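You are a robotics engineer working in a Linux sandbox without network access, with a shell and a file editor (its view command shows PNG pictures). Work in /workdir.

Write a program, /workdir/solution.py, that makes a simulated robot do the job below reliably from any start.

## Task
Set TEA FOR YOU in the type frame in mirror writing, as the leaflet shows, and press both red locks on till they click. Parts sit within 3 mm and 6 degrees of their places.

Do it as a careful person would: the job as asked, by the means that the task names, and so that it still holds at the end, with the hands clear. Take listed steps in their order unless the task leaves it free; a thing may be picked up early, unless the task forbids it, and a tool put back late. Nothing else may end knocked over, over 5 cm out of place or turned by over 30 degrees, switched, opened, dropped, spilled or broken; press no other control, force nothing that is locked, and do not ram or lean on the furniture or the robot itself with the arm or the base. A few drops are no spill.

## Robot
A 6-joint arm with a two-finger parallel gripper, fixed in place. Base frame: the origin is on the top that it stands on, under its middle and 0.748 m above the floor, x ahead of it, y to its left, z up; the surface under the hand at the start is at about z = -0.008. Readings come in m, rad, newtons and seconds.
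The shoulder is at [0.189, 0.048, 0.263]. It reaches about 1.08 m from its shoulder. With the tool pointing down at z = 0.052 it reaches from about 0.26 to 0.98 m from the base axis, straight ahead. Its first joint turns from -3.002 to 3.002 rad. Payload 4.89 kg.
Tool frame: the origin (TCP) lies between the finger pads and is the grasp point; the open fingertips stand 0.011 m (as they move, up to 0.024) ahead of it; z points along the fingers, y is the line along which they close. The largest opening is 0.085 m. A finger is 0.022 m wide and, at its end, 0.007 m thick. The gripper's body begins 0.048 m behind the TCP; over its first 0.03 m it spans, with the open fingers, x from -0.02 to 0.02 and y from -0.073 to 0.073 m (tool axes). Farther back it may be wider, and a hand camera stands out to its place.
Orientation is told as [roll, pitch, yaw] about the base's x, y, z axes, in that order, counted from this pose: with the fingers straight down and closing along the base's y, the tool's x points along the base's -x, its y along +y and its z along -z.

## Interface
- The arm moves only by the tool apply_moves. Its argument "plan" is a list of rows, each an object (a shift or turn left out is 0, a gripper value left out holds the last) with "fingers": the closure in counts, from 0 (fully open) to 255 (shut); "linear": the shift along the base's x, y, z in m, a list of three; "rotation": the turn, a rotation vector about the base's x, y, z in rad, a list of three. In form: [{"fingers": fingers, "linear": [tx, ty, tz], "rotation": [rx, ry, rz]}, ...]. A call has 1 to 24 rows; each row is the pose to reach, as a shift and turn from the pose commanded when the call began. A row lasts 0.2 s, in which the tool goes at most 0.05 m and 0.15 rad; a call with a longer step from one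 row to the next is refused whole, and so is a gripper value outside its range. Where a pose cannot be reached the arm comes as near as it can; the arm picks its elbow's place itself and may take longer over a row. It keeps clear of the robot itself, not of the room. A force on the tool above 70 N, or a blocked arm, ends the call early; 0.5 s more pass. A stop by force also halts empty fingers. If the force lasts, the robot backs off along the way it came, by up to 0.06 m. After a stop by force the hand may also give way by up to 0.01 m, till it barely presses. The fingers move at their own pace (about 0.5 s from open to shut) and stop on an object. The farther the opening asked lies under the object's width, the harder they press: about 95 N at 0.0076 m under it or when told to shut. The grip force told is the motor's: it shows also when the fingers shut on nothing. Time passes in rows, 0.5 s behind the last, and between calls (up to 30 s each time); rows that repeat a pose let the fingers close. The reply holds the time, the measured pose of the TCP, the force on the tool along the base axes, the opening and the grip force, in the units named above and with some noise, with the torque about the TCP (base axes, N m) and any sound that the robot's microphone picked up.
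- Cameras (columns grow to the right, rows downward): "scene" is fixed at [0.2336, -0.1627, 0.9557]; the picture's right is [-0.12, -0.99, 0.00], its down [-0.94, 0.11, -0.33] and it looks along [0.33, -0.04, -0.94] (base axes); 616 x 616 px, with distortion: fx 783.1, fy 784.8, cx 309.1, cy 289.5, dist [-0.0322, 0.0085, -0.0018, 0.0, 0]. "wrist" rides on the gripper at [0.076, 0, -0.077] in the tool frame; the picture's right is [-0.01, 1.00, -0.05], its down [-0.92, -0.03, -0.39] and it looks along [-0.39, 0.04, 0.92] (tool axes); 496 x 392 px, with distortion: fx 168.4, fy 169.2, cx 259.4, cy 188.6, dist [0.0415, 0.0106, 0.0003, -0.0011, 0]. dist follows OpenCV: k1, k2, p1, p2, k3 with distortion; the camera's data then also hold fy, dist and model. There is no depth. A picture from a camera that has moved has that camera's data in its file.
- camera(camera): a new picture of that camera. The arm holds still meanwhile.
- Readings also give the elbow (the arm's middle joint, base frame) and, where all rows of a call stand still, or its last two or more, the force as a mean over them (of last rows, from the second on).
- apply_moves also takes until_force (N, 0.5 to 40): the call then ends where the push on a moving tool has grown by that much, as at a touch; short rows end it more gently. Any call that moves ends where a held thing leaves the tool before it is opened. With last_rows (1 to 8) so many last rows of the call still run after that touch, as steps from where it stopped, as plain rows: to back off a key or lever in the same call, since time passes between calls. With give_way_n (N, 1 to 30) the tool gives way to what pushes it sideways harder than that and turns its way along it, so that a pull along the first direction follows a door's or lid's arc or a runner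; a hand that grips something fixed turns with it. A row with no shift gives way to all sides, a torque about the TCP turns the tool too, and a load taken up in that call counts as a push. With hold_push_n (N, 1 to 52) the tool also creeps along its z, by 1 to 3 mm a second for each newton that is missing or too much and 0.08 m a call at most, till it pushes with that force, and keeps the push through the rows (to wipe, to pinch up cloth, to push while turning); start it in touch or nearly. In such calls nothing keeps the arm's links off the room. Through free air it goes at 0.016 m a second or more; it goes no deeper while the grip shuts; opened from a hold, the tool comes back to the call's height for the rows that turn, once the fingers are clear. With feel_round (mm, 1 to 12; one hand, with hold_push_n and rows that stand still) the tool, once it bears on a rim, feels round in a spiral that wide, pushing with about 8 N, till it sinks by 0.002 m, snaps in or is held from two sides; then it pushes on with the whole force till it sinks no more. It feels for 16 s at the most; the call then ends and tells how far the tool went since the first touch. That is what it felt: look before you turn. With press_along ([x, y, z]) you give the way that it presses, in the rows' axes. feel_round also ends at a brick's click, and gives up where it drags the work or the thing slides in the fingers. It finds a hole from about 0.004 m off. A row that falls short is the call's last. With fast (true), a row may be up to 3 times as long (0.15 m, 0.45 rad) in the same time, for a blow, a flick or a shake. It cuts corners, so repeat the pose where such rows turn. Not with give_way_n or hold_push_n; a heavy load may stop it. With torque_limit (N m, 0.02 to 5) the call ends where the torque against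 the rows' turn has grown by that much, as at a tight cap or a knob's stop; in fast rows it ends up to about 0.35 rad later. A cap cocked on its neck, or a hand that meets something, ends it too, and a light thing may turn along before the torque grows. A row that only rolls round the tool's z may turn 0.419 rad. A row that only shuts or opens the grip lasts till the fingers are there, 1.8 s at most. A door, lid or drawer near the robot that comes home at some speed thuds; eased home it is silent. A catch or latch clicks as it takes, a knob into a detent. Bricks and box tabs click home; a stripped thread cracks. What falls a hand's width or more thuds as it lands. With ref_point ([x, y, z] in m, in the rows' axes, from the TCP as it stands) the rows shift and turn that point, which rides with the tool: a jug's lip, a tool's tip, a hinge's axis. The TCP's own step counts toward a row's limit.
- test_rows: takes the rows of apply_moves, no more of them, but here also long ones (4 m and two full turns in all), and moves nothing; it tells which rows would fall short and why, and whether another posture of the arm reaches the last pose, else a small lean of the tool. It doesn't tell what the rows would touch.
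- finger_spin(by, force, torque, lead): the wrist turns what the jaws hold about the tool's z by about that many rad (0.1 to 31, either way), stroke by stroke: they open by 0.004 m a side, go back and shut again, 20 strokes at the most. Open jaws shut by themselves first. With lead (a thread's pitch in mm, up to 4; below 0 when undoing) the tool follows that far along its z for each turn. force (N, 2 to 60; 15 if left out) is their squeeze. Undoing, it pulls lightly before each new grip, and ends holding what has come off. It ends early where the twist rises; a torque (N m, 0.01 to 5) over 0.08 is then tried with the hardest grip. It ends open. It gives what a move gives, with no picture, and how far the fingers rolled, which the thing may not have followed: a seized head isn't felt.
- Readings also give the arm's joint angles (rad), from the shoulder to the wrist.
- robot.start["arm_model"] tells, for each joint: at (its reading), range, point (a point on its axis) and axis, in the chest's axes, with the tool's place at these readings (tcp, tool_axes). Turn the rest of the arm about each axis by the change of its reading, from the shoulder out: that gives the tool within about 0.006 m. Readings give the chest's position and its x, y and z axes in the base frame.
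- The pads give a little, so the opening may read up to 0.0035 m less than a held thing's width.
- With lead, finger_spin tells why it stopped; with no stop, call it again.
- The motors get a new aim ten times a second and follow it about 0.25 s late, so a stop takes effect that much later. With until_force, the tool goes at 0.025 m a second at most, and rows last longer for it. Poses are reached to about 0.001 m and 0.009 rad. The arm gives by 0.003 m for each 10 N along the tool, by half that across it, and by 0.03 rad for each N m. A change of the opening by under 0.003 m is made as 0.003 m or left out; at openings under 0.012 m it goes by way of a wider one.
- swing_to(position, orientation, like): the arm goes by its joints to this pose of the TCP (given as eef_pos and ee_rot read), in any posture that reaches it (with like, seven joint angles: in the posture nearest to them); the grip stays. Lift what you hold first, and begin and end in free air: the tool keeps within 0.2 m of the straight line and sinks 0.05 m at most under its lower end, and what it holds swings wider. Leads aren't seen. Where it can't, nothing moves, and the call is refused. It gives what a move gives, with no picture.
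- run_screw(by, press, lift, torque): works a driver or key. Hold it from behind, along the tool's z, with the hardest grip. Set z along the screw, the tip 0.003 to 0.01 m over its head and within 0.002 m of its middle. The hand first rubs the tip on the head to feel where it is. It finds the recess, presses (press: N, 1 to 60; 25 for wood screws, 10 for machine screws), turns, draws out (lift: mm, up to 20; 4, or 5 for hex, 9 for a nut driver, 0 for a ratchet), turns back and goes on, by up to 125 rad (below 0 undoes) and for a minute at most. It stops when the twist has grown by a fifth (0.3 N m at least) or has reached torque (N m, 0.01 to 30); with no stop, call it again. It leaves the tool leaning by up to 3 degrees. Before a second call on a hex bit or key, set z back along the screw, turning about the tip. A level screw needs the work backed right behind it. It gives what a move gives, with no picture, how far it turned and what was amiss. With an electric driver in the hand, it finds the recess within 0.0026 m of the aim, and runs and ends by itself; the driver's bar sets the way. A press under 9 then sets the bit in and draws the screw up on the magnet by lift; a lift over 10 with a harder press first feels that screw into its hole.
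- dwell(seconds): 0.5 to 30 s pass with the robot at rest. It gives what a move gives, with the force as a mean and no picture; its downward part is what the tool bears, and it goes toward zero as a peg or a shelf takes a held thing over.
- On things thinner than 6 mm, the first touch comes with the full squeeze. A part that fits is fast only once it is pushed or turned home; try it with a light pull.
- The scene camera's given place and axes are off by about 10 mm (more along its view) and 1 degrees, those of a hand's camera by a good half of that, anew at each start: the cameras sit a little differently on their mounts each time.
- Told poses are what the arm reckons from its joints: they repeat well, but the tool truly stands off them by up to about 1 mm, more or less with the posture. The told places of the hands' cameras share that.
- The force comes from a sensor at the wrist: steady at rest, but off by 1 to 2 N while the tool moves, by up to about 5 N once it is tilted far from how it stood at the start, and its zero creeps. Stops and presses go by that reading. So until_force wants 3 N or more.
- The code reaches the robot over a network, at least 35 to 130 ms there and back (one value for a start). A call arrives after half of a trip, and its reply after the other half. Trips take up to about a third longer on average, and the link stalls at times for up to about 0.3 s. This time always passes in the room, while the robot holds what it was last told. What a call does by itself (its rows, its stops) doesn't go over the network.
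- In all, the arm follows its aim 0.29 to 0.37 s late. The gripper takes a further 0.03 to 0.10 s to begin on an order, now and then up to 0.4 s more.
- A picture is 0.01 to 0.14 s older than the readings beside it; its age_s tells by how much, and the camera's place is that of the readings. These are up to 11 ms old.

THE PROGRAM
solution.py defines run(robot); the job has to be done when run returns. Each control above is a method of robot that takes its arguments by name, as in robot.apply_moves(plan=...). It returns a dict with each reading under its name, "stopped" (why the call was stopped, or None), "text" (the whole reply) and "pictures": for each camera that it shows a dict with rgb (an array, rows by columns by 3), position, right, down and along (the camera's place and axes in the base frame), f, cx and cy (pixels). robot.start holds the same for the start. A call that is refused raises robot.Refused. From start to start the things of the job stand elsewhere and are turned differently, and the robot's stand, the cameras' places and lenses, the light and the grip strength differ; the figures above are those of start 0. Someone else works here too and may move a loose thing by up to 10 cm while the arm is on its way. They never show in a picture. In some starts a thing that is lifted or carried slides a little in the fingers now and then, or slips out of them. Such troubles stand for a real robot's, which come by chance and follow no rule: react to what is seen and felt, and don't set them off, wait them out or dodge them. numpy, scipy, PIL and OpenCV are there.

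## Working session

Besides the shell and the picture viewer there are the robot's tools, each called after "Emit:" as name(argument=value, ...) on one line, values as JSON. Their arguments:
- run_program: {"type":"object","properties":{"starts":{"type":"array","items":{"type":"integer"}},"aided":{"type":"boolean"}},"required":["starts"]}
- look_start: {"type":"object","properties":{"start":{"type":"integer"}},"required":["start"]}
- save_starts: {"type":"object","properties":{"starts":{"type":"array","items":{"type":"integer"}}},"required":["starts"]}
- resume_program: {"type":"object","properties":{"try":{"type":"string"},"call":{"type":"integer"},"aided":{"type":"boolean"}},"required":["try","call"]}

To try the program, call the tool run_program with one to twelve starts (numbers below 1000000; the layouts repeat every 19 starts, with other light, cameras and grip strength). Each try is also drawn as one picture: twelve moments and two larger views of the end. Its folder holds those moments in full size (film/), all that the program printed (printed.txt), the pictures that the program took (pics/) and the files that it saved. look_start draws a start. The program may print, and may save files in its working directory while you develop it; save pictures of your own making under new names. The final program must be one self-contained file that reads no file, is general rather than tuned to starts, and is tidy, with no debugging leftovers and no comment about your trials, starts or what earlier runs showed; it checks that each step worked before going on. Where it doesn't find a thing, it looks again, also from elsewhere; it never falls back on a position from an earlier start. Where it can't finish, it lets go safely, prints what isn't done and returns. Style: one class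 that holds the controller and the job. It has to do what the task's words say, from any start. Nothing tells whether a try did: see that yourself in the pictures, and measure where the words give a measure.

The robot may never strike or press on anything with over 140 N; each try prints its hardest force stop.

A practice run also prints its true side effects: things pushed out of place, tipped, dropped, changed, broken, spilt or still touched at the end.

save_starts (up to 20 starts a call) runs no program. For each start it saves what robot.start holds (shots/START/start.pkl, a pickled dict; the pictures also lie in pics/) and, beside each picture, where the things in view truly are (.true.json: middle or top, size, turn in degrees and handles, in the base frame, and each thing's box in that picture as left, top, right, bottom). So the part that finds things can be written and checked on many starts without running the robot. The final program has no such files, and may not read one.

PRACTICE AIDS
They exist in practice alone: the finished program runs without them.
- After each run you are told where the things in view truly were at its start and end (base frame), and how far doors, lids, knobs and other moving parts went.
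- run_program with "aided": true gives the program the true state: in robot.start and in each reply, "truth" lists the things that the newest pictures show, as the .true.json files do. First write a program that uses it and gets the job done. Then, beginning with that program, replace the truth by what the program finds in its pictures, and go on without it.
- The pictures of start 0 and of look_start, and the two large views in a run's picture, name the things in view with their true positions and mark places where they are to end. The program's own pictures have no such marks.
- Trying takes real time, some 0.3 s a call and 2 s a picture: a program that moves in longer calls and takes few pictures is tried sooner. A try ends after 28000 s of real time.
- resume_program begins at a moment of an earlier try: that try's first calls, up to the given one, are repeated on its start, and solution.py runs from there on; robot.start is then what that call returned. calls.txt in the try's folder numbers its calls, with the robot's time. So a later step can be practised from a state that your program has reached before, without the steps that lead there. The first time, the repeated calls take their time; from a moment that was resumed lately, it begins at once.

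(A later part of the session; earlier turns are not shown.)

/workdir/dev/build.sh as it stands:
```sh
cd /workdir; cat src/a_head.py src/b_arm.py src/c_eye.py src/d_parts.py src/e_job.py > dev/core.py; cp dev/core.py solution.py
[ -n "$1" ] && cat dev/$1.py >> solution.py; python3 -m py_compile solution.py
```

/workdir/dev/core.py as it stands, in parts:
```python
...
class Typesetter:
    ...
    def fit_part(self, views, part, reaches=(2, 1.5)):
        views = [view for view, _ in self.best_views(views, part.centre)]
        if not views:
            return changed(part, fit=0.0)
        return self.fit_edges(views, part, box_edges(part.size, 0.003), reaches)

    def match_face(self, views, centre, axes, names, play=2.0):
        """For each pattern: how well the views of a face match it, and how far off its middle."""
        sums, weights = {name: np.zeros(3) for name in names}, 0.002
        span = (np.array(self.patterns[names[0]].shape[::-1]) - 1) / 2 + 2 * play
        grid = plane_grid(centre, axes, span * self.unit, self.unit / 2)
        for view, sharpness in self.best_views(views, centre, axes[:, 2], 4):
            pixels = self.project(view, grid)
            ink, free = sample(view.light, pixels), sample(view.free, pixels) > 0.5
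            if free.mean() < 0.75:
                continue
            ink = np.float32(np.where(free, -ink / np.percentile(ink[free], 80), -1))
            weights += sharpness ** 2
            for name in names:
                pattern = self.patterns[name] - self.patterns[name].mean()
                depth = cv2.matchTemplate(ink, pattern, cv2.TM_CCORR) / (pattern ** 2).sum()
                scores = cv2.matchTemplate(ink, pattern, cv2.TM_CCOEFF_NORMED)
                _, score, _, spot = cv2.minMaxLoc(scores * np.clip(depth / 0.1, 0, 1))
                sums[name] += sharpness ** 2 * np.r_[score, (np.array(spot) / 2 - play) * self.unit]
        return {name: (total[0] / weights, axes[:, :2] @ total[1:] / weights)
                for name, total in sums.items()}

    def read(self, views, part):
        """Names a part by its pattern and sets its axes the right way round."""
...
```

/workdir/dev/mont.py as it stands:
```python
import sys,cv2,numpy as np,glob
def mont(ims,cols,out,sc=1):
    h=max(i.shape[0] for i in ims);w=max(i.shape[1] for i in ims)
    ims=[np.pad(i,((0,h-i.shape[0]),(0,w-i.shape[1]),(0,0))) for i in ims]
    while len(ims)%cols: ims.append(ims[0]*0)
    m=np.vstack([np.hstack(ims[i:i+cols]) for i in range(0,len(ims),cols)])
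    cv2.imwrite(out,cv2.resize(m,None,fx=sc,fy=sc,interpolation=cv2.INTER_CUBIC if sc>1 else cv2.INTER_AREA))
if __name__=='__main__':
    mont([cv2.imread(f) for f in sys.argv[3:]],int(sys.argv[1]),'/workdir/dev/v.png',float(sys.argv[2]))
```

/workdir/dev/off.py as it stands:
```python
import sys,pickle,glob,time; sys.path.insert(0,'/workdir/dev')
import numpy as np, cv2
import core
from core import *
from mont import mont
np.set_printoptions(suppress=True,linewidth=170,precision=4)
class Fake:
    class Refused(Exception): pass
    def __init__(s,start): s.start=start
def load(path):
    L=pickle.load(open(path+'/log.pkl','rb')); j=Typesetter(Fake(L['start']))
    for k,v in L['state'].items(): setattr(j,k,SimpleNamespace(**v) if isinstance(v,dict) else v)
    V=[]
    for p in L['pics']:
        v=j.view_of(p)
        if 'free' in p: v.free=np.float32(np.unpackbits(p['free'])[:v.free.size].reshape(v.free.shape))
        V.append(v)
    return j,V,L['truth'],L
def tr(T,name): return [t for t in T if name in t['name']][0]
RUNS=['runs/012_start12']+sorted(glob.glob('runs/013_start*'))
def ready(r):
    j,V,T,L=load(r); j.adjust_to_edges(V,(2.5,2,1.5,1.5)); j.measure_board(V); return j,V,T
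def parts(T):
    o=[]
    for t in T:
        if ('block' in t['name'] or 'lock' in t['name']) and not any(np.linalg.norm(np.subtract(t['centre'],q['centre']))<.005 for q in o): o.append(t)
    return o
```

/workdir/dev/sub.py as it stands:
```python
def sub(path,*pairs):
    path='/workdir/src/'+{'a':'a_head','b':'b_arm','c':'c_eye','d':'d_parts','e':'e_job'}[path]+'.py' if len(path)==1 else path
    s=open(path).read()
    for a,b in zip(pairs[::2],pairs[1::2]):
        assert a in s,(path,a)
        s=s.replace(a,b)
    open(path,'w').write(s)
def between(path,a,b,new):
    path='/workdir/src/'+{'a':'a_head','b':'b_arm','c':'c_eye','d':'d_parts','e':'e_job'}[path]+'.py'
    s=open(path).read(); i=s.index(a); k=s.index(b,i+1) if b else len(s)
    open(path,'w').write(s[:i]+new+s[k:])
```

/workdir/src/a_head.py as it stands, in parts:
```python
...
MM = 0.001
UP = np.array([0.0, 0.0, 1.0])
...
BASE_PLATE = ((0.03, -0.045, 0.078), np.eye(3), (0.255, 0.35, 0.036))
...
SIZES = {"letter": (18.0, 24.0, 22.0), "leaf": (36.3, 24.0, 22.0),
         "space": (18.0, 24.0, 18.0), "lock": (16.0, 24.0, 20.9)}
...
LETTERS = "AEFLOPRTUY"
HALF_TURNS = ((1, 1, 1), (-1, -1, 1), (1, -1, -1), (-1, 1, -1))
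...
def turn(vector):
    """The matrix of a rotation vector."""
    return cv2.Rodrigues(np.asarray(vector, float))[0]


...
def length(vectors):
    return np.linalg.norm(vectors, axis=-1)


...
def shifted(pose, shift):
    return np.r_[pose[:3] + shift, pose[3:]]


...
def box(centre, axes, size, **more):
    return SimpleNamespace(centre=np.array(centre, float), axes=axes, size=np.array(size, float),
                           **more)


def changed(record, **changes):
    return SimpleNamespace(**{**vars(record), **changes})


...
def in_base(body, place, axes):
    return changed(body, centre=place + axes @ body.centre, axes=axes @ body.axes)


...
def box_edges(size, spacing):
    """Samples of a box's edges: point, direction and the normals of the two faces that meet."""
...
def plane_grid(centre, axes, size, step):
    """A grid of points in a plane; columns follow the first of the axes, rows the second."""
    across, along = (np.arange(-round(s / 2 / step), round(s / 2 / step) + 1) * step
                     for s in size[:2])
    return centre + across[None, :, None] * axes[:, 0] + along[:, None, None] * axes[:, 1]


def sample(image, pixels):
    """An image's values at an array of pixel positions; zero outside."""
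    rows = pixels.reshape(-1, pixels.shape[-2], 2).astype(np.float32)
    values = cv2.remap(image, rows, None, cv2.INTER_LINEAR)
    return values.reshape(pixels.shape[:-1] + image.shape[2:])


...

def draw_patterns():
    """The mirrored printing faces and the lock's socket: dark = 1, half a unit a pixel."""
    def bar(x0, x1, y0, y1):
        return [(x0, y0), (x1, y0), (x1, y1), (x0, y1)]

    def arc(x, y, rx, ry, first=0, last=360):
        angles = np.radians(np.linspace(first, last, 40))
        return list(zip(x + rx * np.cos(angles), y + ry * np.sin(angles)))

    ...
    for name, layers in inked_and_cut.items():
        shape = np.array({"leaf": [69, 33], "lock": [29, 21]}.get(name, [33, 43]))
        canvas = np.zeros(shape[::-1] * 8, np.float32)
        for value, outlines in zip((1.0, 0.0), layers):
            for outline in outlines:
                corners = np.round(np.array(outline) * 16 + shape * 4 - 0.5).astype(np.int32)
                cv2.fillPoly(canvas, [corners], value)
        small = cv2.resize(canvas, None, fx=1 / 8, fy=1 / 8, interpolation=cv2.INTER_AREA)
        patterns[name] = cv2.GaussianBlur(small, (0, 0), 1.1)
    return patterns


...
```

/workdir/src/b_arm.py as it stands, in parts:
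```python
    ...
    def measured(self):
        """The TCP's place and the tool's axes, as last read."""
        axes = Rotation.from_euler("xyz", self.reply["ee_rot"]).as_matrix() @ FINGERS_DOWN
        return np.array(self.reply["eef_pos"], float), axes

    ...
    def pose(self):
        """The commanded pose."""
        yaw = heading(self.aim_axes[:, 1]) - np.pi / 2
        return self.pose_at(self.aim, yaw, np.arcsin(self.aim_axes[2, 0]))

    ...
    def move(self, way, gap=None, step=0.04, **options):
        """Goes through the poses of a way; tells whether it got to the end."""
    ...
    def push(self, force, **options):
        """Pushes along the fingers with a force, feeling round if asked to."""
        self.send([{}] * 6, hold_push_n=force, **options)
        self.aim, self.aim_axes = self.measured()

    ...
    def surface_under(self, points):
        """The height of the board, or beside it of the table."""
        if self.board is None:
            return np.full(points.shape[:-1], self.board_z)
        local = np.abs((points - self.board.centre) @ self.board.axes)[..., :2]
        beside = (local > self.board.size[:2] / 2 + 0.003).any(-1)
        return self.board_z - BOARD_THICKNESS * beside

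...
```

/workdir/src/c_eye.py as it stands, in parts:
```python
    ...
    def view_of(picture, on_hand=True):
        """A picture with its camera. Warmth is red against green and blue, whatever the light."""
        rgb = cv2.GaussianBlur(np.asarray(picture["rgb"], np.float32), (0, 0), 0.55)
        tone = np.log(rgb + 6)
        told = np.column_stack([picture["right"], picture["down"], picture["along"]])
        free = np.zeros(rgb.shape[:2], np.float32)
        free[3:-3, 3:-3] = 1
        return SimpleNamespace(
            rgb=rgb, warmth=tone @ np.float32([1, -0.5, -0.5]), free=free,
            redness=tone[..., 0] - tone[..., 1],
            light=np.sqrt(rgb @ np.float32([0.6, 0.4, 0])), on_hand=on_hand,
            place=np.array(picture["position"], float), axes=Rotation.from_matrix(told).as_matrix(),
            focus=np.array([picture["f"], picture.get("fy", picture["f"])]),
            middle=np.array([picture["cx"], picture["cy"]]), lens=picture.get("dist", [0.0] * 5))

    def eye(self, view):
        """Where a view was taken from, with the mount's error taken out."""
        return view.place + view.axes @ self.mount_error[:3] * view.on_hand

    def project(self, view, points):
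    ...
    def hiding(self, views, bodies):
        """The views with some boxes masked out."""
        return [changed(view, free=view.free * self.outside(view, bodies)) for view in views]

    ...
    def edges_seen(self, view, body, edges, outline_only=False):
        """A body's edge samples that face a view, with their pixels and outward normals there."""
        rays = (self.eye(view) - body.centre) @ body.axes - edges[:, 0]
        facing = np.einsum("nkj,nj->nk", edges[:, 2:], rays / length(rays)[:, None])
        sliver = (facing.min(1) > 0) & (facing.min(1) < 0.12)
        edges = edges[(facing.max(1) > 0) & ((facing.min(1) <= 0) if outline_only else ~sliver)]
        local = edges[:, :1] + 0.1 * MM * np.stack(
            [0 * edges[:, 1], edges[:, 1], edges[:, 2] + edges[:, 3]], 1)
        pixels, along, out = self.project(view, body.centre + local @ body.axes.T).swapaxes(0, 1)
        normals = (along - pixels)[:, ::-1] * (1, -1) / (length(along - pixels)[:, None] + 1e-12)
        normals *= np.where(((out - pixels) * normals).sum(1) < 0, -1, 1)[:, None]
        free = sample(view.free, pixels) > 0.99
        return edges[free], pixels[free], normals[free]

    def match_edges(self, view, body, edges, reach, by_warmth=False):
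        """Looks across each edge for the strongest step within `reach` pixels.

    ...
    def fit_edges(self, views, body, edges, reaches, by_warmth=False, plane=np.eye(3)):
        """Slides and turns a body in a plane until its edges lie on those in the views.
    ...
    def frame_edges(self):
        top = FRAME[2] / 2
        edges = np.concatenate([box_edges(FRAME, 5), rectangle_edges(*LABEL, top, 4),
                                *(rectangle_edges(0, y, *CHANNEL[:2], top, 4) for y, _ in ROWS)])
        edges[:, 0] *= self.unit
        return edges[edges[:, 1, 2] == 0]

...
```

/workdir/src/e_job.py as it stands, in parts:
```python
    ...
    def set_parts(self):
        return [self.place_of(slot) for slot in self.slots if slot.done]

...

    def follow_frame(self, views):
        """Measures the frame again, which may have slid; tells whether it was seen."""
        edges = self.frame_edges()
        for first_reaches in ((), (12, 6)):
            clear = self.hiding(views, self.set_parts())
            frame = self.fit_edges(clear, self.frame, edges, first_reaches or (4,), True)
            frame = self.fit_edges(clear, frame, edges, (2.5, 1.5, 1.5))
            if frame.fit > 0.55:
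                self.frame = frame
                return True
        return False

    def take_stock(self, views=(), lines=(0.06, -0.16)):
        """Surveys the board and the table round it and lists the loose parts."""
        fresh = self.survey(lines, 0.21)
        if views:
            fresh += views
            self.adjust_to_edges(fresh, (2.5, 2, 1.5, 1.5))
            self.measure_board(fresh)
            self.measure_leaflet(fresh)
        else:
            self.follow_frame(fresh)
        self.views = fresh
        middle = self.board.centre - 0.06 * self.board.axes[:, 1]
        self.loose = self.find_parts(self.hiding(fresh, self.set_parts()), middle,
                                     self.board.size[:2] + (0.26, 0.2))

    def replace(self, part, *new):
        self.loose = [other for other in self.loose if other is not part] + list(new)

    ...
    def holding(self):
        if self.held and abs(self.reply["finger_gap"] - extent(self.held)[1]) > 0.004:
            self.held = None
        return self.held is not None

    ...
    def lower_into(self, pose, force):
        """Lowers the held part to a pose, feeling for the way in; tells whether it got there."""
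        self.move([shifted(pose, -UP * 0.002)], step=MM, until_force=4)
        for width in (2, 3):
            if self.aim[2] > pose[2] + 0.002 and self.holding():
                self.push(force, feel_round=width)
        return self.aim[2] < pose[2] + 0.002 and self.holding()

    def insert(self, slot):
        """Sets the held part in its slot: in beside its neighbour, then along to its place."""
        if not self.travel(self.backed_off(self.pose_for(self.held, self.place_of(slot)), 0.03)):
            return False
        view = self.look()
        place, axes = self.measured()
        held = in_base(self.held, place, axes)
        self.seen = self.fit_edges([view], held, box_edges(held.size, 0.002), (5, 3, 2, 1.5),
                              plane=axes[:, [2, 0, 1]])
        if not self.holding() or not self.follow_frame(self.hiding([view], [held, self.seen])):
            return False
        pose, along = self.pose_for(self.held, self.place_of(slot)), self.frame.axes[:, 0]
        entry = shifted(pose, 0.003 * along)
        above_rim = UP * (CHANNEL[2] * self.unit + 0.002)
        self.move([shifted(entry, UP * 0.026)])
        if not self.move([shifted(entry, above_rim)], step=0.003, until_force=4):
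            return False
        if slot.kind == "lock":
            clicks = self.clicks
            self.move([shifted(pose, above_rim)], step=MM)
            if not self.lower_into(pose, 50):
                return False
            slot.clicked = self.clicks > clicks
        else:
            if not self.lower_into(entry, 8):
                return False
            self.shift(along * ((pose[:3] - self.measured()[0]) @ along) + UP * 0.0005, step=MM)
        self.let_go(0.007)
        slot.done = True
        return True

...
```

View /workdir/runs/014_start0/film.png

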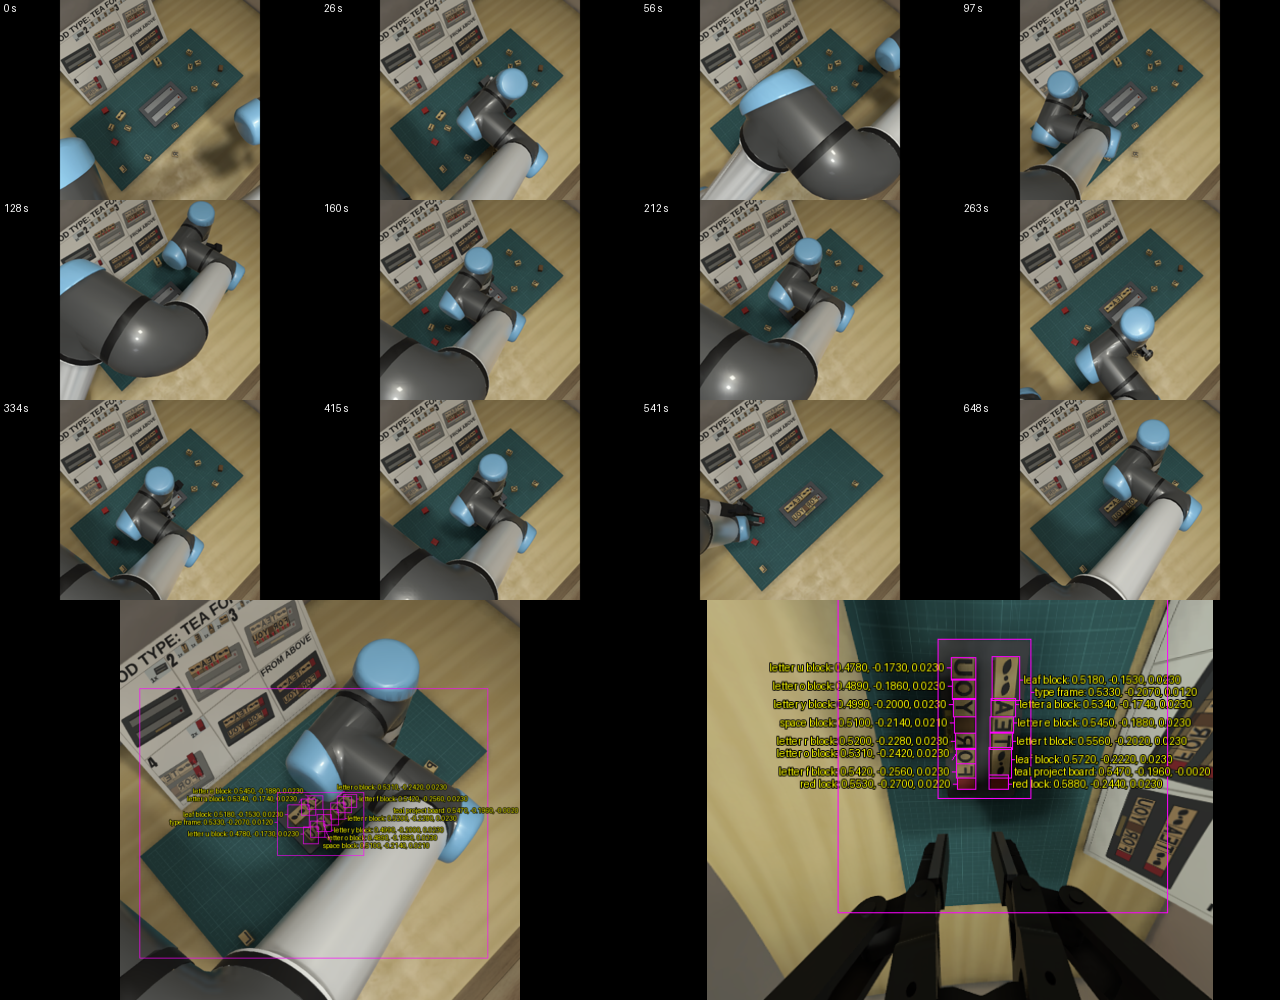

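```bash
cd /workdir && cat >> dev/off.py <<'E'
def at(j,L,n):
    p=L['pics'][n]
    for k,v in p['state'].items(): setattr(j,k,SimpleNamespace(**v) if isinstance(v,dict) else [SimpleNamespace(**q) for q in v] if k in('loose','slots') else v)
    j.reply=p['reply']; j.aim,j.aim_axes=j.measured(); return p['truth']
def draw(j,v,bodies=(),c=None,size=120,scale=4,gamma=.7,mask=True):
    im=(255*(v.rgb[:,:,::-1]/255).clip(0)**gamma)
    if mask: im[...,0]+=50*(v.free<.5)
    u=np.array([248,196.]) if c is None else j.project(v,np.array(c)); w,h=(496,392) if c is None else (size,size)
    o=u-(w/2,h/2); M=np.float32([[scale,0,-o[0]*scale],[0,scale,-o[1]*scale]])
    im=cv2.warpAffine(im.clip(0,255).astype('uint8'),M,(int(w*scale),int(h*scale)),flags=cv2.INTER_CUBIC)
    for b,col in zip(bodies,[(0,255,0),(255,0,255),(0,255,255)]*9):
        e=j.frame_edges() if b.size[0]>.1 else box_edges(b.size,.002)
        for q in j.edges_seen(v,b,e)[1]: cv2.circle(im,tuple(int(round(x)) for x in (q-o)*scale),1,col,-1)
    return im
E
cat > dev/e14.py <<'E'
from off import *
j,V,T,L=load('runs/014_start0'); ims=[]
for n in (20,45,57):
    at(j,L,n); h=in_base(j.held,*j.measured()); s=j.fit_edges([V[n]],h,box_edges(h.size,.002),(5,3,2,1.5),plane=j.measured()[1][:,[2,0,1]]); ims.append(draw(j,V[n],[h,s],h.centre,80,6))
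at(j,L,20); f=j.frame; h=in_base(j.held,*j.measured()); j.follow_frame(j.hiding([V[20]],[h])); ims.append(draw(j,j.hiding([V[20]],[h]+j.set_parts())[0],[f,j.frame],f.centre-f.axes[:,0]*.03,160,3))
at(j,L,27); p=[p for p in j.loose if p.name=='U'][0]; q=j.fit_part([V[27]],p,(5,3,2,1.5)); ims.append(draw(j,V[27],[p,q],p.centre,80,6)); print(q.fit,j.read([V[27]],q))
at(j,L,62); ims.append(draw(j,V[62],[j.frame],j.frame.centre,240,2))
mont(ims,3,'dev/v.png')
E
python3 dev/e14.py
```

```text
0.8958333333333334 namespace(centre=array([ 0.4494, -0.0665,  0.0141]), axes=array([[-0.8673, -0.4978,  0.    ],
       [ 0.4978, -0.8673,  0.    ],
       [ 0.    ,  0.    ,  1.    ]]), size=array([0.0174, 0.0232, 0.0212]), kind='letter', name='L', fit=np.float64(0.8958333333333334), match=np.float64(0.7097482270262145), score=np.float64(2.6849857257039393))
```

View /workdir/dev/v.png

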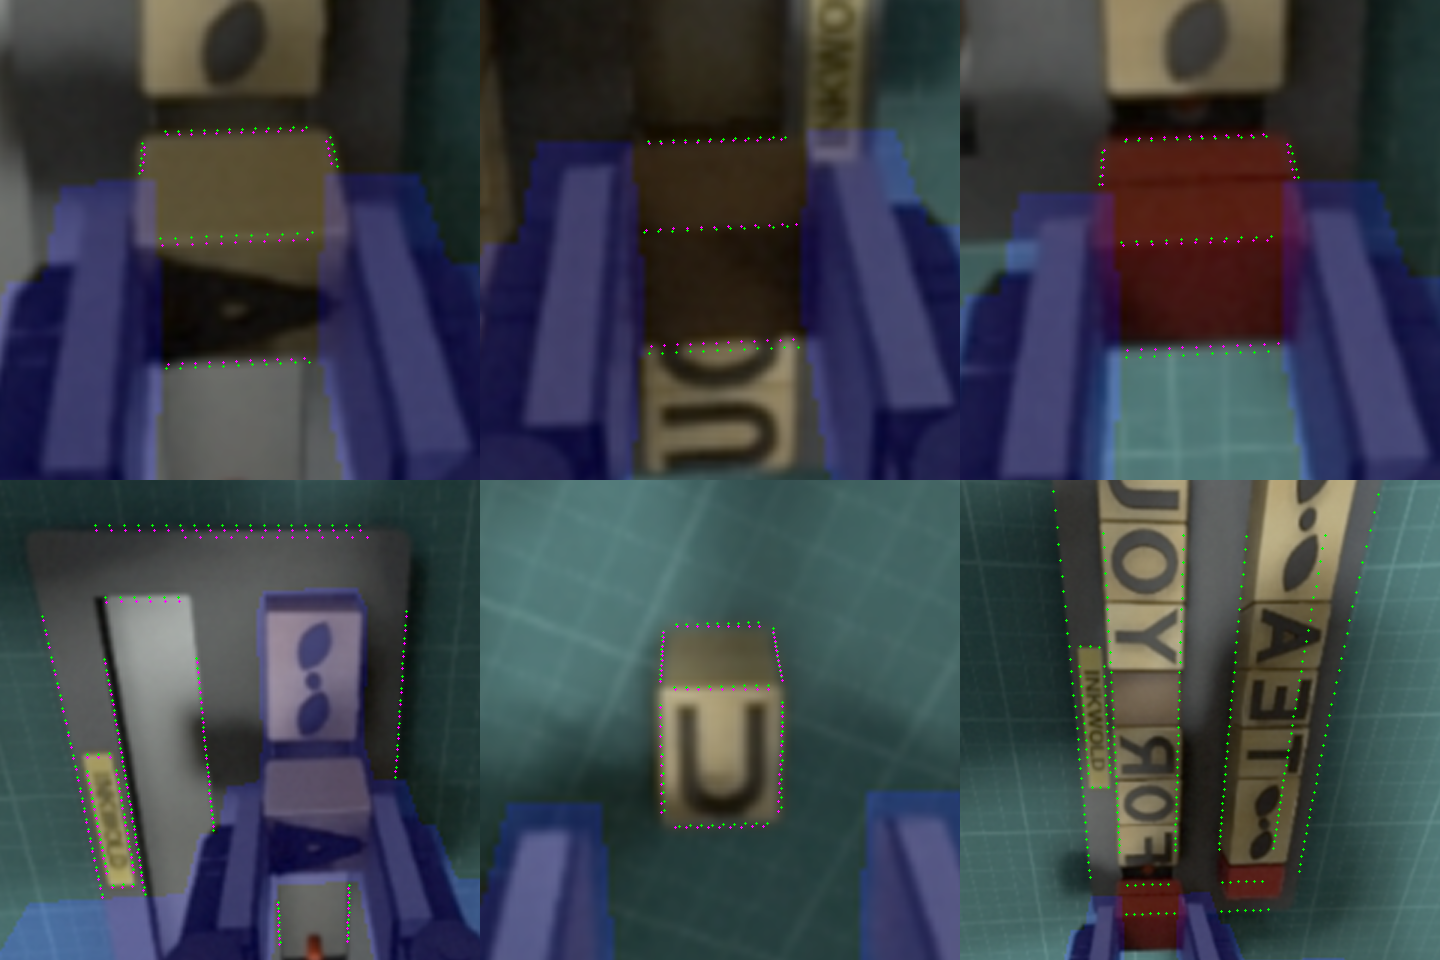

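```bash
cd /workdir && python3 - <<'E'
import sys; sys.path.insert(0,'/workdir/dev')
from sub import *
sub('a','''def draw_patterns''','''def detail(image, weights):
    """An image less its smooth part, such as a shadow, as that shows where the weights are."""
    smooth = [ndimage.gaussian_filter(a, 7, mode="constant") for a in (image * weights, weights)]
    return np.float32(image - smooth[0] / (smooth[1] + 1e-6))


def draw_patterns''','''        patterns[name] = cv2.GaussianBlur(small, (0, 0), 1.1)
''','''        pattern = detail(cv2.GaussianBlur(small, (0, 0), 1.1), np.ones_like(small))
        patterns[name] = pattern - pattern.mean()
''')
sub('c','light=np.sqrt(rgb @ np.float32([0.6, 0.4, 0]))','dark=-np.log(rgb @ np.float32([0.6, 0.4, 0]) + 6)')
sub('d','''            ink, free = sample(view.light, pixels), sample(view.free, pixels) > 0.5
            if free.mean() < 0.75:
                continue
            ink = np.float32(np.where(free, -ink / np.percentile(ink[free], 80), -1))
''','''            free = sample(view.free, pixels)
            if (free * window).sum() < 0.85 * window.sum():
                continue
            ink = detail(sample(view.dark, pixels), free * window) * free
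''','''                pattern = self.patterns[name] - self.patterns[name].mean()
''','''                pattern = self.patterns[name]
''','''        span = (np.array(self.patterns[names[0]].shape[::-1]) - 1) / 2 + 2 * play
        grid = plane_grid(centre, axes, span * self.unit, self.unit / 2)
''','''        window, step = np.pad(np.ones_like(self.patterns[names[0]]), 2 * play), self.unit / 2
        grid = plane_grid(centre, axes, (np.array(window.shape[::-1]) - 1) * step, step)
''','play=2.0','play=2','depth / 0.1','depth / 0.2')
E
sh dev/build.sh
cat > dev/e15.py <<'E'
from off import *
def want(p): return {'le':p['name'].split()[1].upper(),'re':'lock','sp':'space'}[p['name'][:2]].replace('BLOCK','leaf')
def test(j,V,p):
    w=want(p); kind='leaf' if w=='leaf' else 'letter'; size=np.array(SIZES[kind])*j.unit; c=np.array(p['centre']); c[2]=j.surface_under(c)+size[2]/2
    g=j.fit_part(V,box(c,turn(UP*np.radians(p['yaw'])),size,kind=kind)); R=[]
    for s in HALF_TURNS[:2]:
        R+=[(sc,n,s[0]) for n,(sc,_) in j.match_face(V,g.centre+UP*(size[2]/2+.001),g.axes*s,LETTERS if kind=='letter' else ['leaf']).items()]
    good=max(r[0] for r in R if r[1]==w and (r[2]==1 or w in('O','leaf'))); bad=max([r[0] for r in R if r[1]!=w or (r[2]<0 and w not in('O','leaf'))]+[0])
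    return round(float(good),2),round(float(good-bad),2),w
for r in RUNS:
    j,V,T=ready(r); V=j.hiding(V,[box(*BASE_PLATE)]); o=[test(j,V,p) for p in parts(T) if p['tilt']<5 and p['name'][:2]=='le']
    print(r,sorted(o)[:3],sorted(o,key=lambda x:x[1])[:3])
j,V,T,L=load('runs/014_start0'); o=[]
for n in (17,19,21,23,25,27,38,40,42,46,48,50,51):
    T=at(j,L,n); o.append(test(j,[V[n]],min(parts(T),key=lambda p:length(p['centre']-j.aim))))
print(o)
E
python3 dev/e15.py
```

```text
runs/012_start12 [(0.89, 0.25, 'L'), (0.9, 0.9, 'leaf'), (0.92, 0.12, 'E')] [(0.92, 0.12, 'E'), (0.92, 0.13, 'R'), (0.93, 0.13, 'P')]
runs/013_start18 [(0.83, 0.23, 'L'), (0.92, 0.92, 'leaf'), (0.93, 0.11, 'E')] [(0.93, 0.11, 'E'), (0.94, 0.11, 'R'), (0.94, 0.13, 'P')]
runs/013_start2 [(0.92, 0.13, 'P'), (0.94, 0.25, 'L'), (0.95, 0.09, 'E')] [(0.95, 0.09, 'E'), (0.96, 0.13, 'R'), (0.92, 0.13, 'P')]
runs/013_start25 [(0.94, 0.12, 'E'), (0.94, 0.12, 'P'), (0.94, 0.14, 'F')] [(0.94, 0.12, 'E'), (0.94, 0.12, 'P'), (0.94, 0.14, 'F')]
runs/013_start3 [(0.91, 0.23, 'L'), (0.92, 0.14, 'F'), (0.92, 0.14, 'R')] [(0.93, 0.1, 'E'), (0.93, 0.13, 'P'), (0.92, 0.14, 'R')]
runs/013_start34 [(0.93, 0.11, 'E'), (0.93, 0.24, 'L'), (0.94, 0.34, 'T')] [(0.93, 0.11, 'E'), (0.96, 0.12, 'R'), (0.95, 0.13, 'P')]
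runs/013_start35 [(0.89, 0.27, 'O'), (0.89, 0.89, 'leaf'), (0.9, 0.14, 'F')] [(0.91, 0.1, 'E'), (0.93, 0.13, 'R'), (0.91, 0.13, 'P')]
runs/013_start4 [(0.92, 0.13, 'P'), (0.93, 0.93, 'leaf'), (0.94, 0.13, 'F')] [(0.96, 0.11, 'E'), (0.96, 0.12, 'R'), (0.94, 0.13, 'F')]
runs/013_start9 [(0.91, 0.14, 'P'), (0.92, 0.14, 'F'), (0.94, 0.1, 'E')] [(0.94, 0.1, 'E'), (0.94, 0.1, 'R'), (0.92, 0.14, 'F')]
[(0.96, 0.96, 'leaf'), (0.87, 0.08, 'A'), (0.9, 0.11, 'E'), (0.92, 0.32, 'T'), (0.95, 0.95, 'leaf'), (0.91, 0.21, 'U'), (0.96, 0.21, 'U'), (0.93, 0.26, 'O'), (0.92, 0.25, 'Y'), (0.93, 0.11, 'R'), (0.95, 0.31, 'O'), (0.93, 0.15, 'F'), (0.85, 0.11, 'F')]
```

```bash
cd /workdir && python3 - <<'E'
import sys; sys.path.insert(0,'/workdir/dev')
from sub import *
between('e','    def follow_frame','    def take_stock','''    def follow_frame(self, views):
        """Measures the frame again, which may have slid a little; tells whether it was seen."""
        views, edges = self.hiding(views, self.set_parts()), self.frame_edges()
        rough = self.fit_edges(views, self.frame, edges, (12, 6, 4), by_warmth=True)
        fits = [self.fit_edges(views, changed(start, centre=start.centre + by * start.axes[:, 0]),
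                               edges, (2.5, 1.5, 1.5))
                for start, by in product((self.frame, rough), (0.0, -0.002, 0.002))]
        best = max(fits, key=lambda frame: frame.fit)
        if best.fit > 0.6:
            self.frame = best
        return best.fit > 0.6

''')
sub('e','''        self.seen = self.fit_edges([view], held, box_edges(held.size, 0.002), (5, 3, 2, 1.5),
                              plane=axes[:, [2, 0, 1]])
''','''        across = np.cross(axes[:, 1], held.centre - self.eye(view))
        self.seen = self.fit_edges([view], held, box_edges(held.size, 0.002), (4, 2, 1.5),
                                   plane=np.c_[across / length(across), np.zeros(3), axes[:, 1]])
''','''            if not self.lower_into(pose, 50):
                return False
            slot.clicked = self.clicks > clicks
''','''            self.move([shifted(pose, -UP * 0.002)], step=MM, until_force=4)
            for force in (20, 35, 52):
                if self.clicks == clicks and self.holding():
                    self.push(force, **({"feel_round": 2} if self.aim[2] > pose[2] + 0.005 else {}))
                    print("     push", force, (self.aim - pose[:3]) @ self.frame.axes * 1e3, self.reply["ft_force"], self.reply["stopped"])
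            if self.clicks == clicks:
                return False
''')
E
sh dev/build.sh harness1
```

```text
(no output)
```

Emit:
run_program(starts=[2,12,25,34], aided=true)

```text
start 2: the program ran to its end; ended at 831 s after 693 calls; force stops 0; side effects: none; picture: runs/015_start2/film.png
truly, at the start (base frame, m): leaf block middle [0.208, -0.778, 0.02], turned 14.0 degrees; letter a block middle [0.001, -0.815, 0.02], turned 48.0 degrees; letter e block middle [0.076, -0.509, 0.02], turned -36.0 degrees; letter t block middle [0.08, -0.857, 0.02], turned -70.0 degrees; leaf block middle [0.261, -0.745, 0.02], turned 73.0 degrees; letter u block middle [-0.034, -0.637, 0.009], turned -119.0 degrees; letter o block middle [0.247, -0.275, 0.02], turned 142.0 degrees; letter y block middle [0.289, -0.546, 0.02], turned 174.0 degrees; space block middle [0.159, -0.679, 0.017], turned -12.0 degrees; letter r block middle [0.09, -0.737, 0.02], turned 32.0 degrees; letter o block middle [0.183, -0.356, 0.02], turned 176.0 degrees; letter f block middle [0.095, -0.475, 0.02], turned -117.0 degrees; red lock middle [0.338, -0.473, 0.016], turned 128.0 degrees; red lock middle [0.295, -0.449, 0.016], turned -139.0 degrees
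truly, at the end (base frame, m): leaf block middle [0.171, -0.601, 0.028], turned 75.0 degrees; letter a block middle [0.186, -0.542, 0.028], turned -105.0 degrees; letter e block middle [0.182, -0.559, 0.028], turned -105.0 degrees; letter t block middle [0.177, -0.576, 0.028], turned -105.0 degrees; leaf block middle [0.193, -0.517, 0.028], turned 75.0 degrees; letter u block middle [0.153, -0.497, 0.028], turned -105.0 degrees; letter o block middle [0.131, -0.582, 0.028], turned 75.0 degrees; letter y block middle [0.145, -0.531, 0.028], turned -105.0 degrees; space block middle [0.14, -0.548, 0.025], turned -105.0 degrees; letter r block middle [0.136, -0.565, 0.028], turned -105.0 degrees; letter o block middle [0.149, -0.514, 0.028], turned 75.0 degrees; letter f block middle [0.126, -0.599, 0.028], turned -105.0 degrees; red lock middle [0.122, -0.616, 0.027], turned -104.0 degrees; red lock middle [0.164, -0.627, 0.027], turned 75.0 degrees; type frame middle [0.159, -0.562, 0.016], turned -105.0 degrees; teal project board middle [0.175, -0.567, 0.003], turned -104.0 degrees
cpu 67 pics 93 tests 195 done 14 clicks 2 fails ['E', 'U', 'Y']

start 12: the program ran to its end; ended at 547 s after 555 calls; force stops 0; side effects: none; picture: runs/015_start12/film.png
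truly, at the start (base frame, m): leaf block middle [0.233, -0.49, 0.021], turned 22.0 degrees; letter a block middle [0.204, -0.334, 0.021], turned 47.0 degrees; letter e block middle [0.362, -0.49, 0.021], turned -146.0 degrees; letter t block middle [0.524, -0.525, 0.021], turned -79.0 degrees; leaf block middle [0.489, -0.588, 0.021], turned 93.0 degrees; letter u block middle [0.068, -0.451, 0.021], turned -124.0 degrees; letter o block middle [0.571, -0.274, 0.009], turned 158.0 degrees; letter y block middle [0.148, -0.228, 0.021], turned 0.0 degrees; space block middle [0.128, -0.377, 0.018], turned 140.0 degrees; letter r block middle [0.406, -0.553, 0.021], turned -98.0 degrees; letter o block middle [0.627, -0.503, 0.021], turned -107.0 degrees; letter f block middle [0.289, -0.303, 0.021], turned -74.0 degrees; red lock middle [0.178, -0.441, 0.017], turned -91.0 degrees; red lock middle [0.242, -0.551, 0.017], turned -97.0 degrees; leaflet middle [0.254, -0.681, 0.13], turned 165.0 degrees; letter p block middle [0.151, -0.268, 0.021], turned 173.0 degrees
truly, at the end (base frame, m): leaf block middle [0.371, -0.435, 0.029], turned 165.0 degrees; letter a block middle [0.346, -0.429, 0.029], turned 165.0 degrees; letter e block middle [0.329, -0.424, 0.029], turned 165.0 degrees; letter t block middle [0.312, -0.42, 0.029], turned 165.0 degrees; leaf block middle [0.287, -0.412, 0.029], turned 165.0 degrees; letter u block middle [0.391, -0.396, 0.029], turned 165.0 degrees; letter o block middle [0.374, -0.391, 0.029], turned 165.0 degrees; letter y block middle [0.148, -0.228, 0.021], turned 0.0 degrees; space block middle [0.128, -0.377, 0.018], turned 140.0 degrees; letter r block middle [0.406, -0.553, 0.021], turned -98.0 degrees; letter o block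 middle [0.627, -0.503, 0.021], turned -107.0 degrees; letter f block middle [0.289, -0.303, 0.021], turned -74.0 degrees; red lock middle [0.178, -0.441, 0.017], turned -91.0 degrees; red lock middle [0.243, -0.551, 0.017], turned -97.0 degrees; letter p block middle [0.151, -0.268, 0.021], turned 173.0 degrees; type frame middle [0.327, -0.401, 0.017], turned 165.0 degrees
2.6 L:2.4 Y:2.3 O:2.2 lock~:1.8 lock~:1.7 space:1.6 ?leaf:1.0
Traceback (most recent call last):
  File "solution.py", line 1231, in run
    try: j.run()
         ~~~~~^^
  File "solution.py", line 1161, in run
    raise RuntimeError(f"{slot.name} could not be set")
RuntimeError: Y could not be set

cpu 97 pics 86 tests 221 done 7 clicks 0 fails ['Y', 'Y', 'Y', 'Y', 'Y']

start 25: the program ran to its end; ended at 745 s after 641 calls; force stops 2, the hardest at 98 N; side effects: none; picture: runs/015_start25/film.png
truly, at the start (base frame, m): leaf block middle [0.446, -0.593, 0.017], turned 160.0 degrees; letter a block middle [0.466, -0.652, 0.017], turned 10.0 degrees; letter e block middle [0.249, -0.384, 0.017], turned -142.0 degrees; letter t block middle [0.439, -0.258, 0.017], turned 65.0 degrees; leaf block middle [0.295, -0.225, 0.017], turned 18.0 degrees; letter u block middle [0.267, -0.672, 0.017], turned 6.0 degrees; letter o block middle [0.424, -0.515, 0.017], turned 131.0 degrees; letter y block middle [0.415, -0.376, 0.017], turned 119.0 degrees; space block middle [0.374, -0.196, 0.014], turned 123.0 degrees; letter r block middle [0.148, -0.313, 0.005], turned -58.0 degrees; letter o block middle [0.448, -0.315, 0.017], turned 97.0 degrees; letter f block middle [0.262, -0.282, 0.017], turned -61.0 degrees; red lock middle [0.432, -0.154, 0.013], turned 72.0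 degrees; red lock middle [0.406, -0.105, 0.013], turned 112.0 degrees; type frame middle [0.342, -0.418, 0.013], turned -78.0 degrees; teal project board middle [0.362, -0.414, 0.0], turned -78.0 degrees
truly, at the end (base frame, m): leaf block middle [0.372, -0.448, 0.024], turned 103.0 degrees; letter a block middle [0.359, -0.39, 0.024], turned -77.0 degrees; letter e block middle [0.363, -0.406, 0.024], turned -77.0 degrees; letter t block middle [0.366, -0.423, 0.024], turned -77.0 degrees; leaf block middle [0.353, -0.365, 0.024], turned -78.0 degrees; letter o block middle [0.329, -0.449, 0.024], turned 103.0 degrees; space block middle [0.321, -0.416, 0.022], turned 102.0 degrees; letter r block middle [0.325, -0.432, 0.024], turned -77.0 degrees; letter f block middle [0.332, -0.466, 0.024], turned -77.0 degrees; red lock middle [0.388, -0.573, 0.015], turned 125.0 degrees; red lock middle [0.271, -0.566, 0.013], turned -64.0 degrees; letter p block middle [0.305, -0.639, 0.017], turned -70.0 degrees; type frame middle [0.344, -0.419, 0.013], turned -77.0 degrees; teal project board middle [0.362, -0.414, 0.0], turned -78.0 degrees; letter l block middle [0.203, -0.171, 0.017], turned -78.0 degrees; leaflet middle [0.635, -0.378, 0.126], turned -76.0 degrees
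 TRUE red lock off(part axes) [0.3 0.5 0.6] dyaw -0 tilt 0
Traceback (most recent call last):
  File "solution.py", line 1231, in run
    try: j.run()
         ~~~~~^^
  File "solution.py", line 1161, in run
    raise RuntimeError(f"{slot.name} could not be set")
RuntimeError: lock could not be set

cpu 49 pics 80 tests 187 done 12 clicks 0 fails ['lock', 'lock']

start 34: the program ran to its end; ended at 661 s after 559 calls; force stops 0; side effects: none; picture: runs/015_start34/film.png
truly, at the start (base frame, m): leaf block middle [0.228, 0.749, 0.022], turned -10.0 degrees; letter a block middle [0.277, 0.38, 0.008], turned -178.0 degrees; letter e block middle [0.029, 0.523, 0.022], turned 14.0 degrees; letter t block middle [0.362, 0.749, 0.022], turned -107.0 degrees; leaf block middle [0.153, 0.687, 0.022], turned -25.0 degrees; letter u block middle [0.423, 0.528, 0.011], turned -80.0 degrees; letter o block middle [0.343, 0.461, 0.008], turned 79.0 degrees; letter y block middle [0.192, 0.357, 0.022], turned -22.0 degrees; letter r block middle [0.312, 0.713, 0.022], turned -136.0 degrees; letter o block middle [0.106, 0.404, 0.022], turned 2.0 degrees; letter f block middle [0.062, 0.593, 0.022], turned -2.0 degrees; red lock middle [0.089, 0.631, 0.018], turned 141.0 degrees; red lock middle [0.137, 0.605, 0.018], turned -19.0 degrees; letter p block middle [0.386, 0.622, 0.022], turned 53.0 degrees; type frame middle [0.186, 0.537, 0.018], turned 45.0 degrees; teal project board middle [0.173, 0.551, 0.005], turned 45.0 degrees
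truly, at the end (base frame, m): leaf block middle [0.196, 0.576, 0.029], turned 44.0 degrees; leaf block middle [0.134, 0.517, 0.029], turned -136.0 degrees; letter u block middle [0.358, 0.487, 0.011], turned 50.0 degrees; letter o block middle [0.343, 0.461, 0.008], turned 79.0 degrees; letter y block middle [0.192, 0.357, 0.022], turned -22.0 degrees; space block middle [-0.032, 0.381, 0.019], turned 19.0 degrees; letter r block middle [0.312, 0.713, 0.022], turned -136.0 degrees; letter o block middle [0.106, 0.404, 0.022], turned 2.0 degrees; letter f block middle [0.062, 0.593, 0.022], turned -2.0 degrees; red lock middle [0.089, 0.631, 0.018], turned 142.0 degrees; letter l block middle [0.058, 0.294, 0.022], turned 45.0 degrees; type frame middle [0.185, 0.537, 0.018], turned 44.0 degrees; teal project board middle [0.173, 0.551, 0.005], turned 45.0 degrees; letter p block middle [0.386, 0.622, 0.022], turned 53.0 degrees
Y:2.5 lock~:1.8 lock~:1.8 space:1.8 ?letter~:1.6 ?letter~:1.6
Traceback (most recent call last):
  File "solution.py", line 1231, in run
    try: j.run()
         ~~~~~^^
  File "solution.py", line 1161, in run
    raise RuntimeError(f"{slot.name} could not be set")
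RuntimeError: U could not be set

cpu 111 pics 106 tests 150 done 5 clicks 0 fails ['leaf', 'U', 'U', 'U', 'U', 'U']
```

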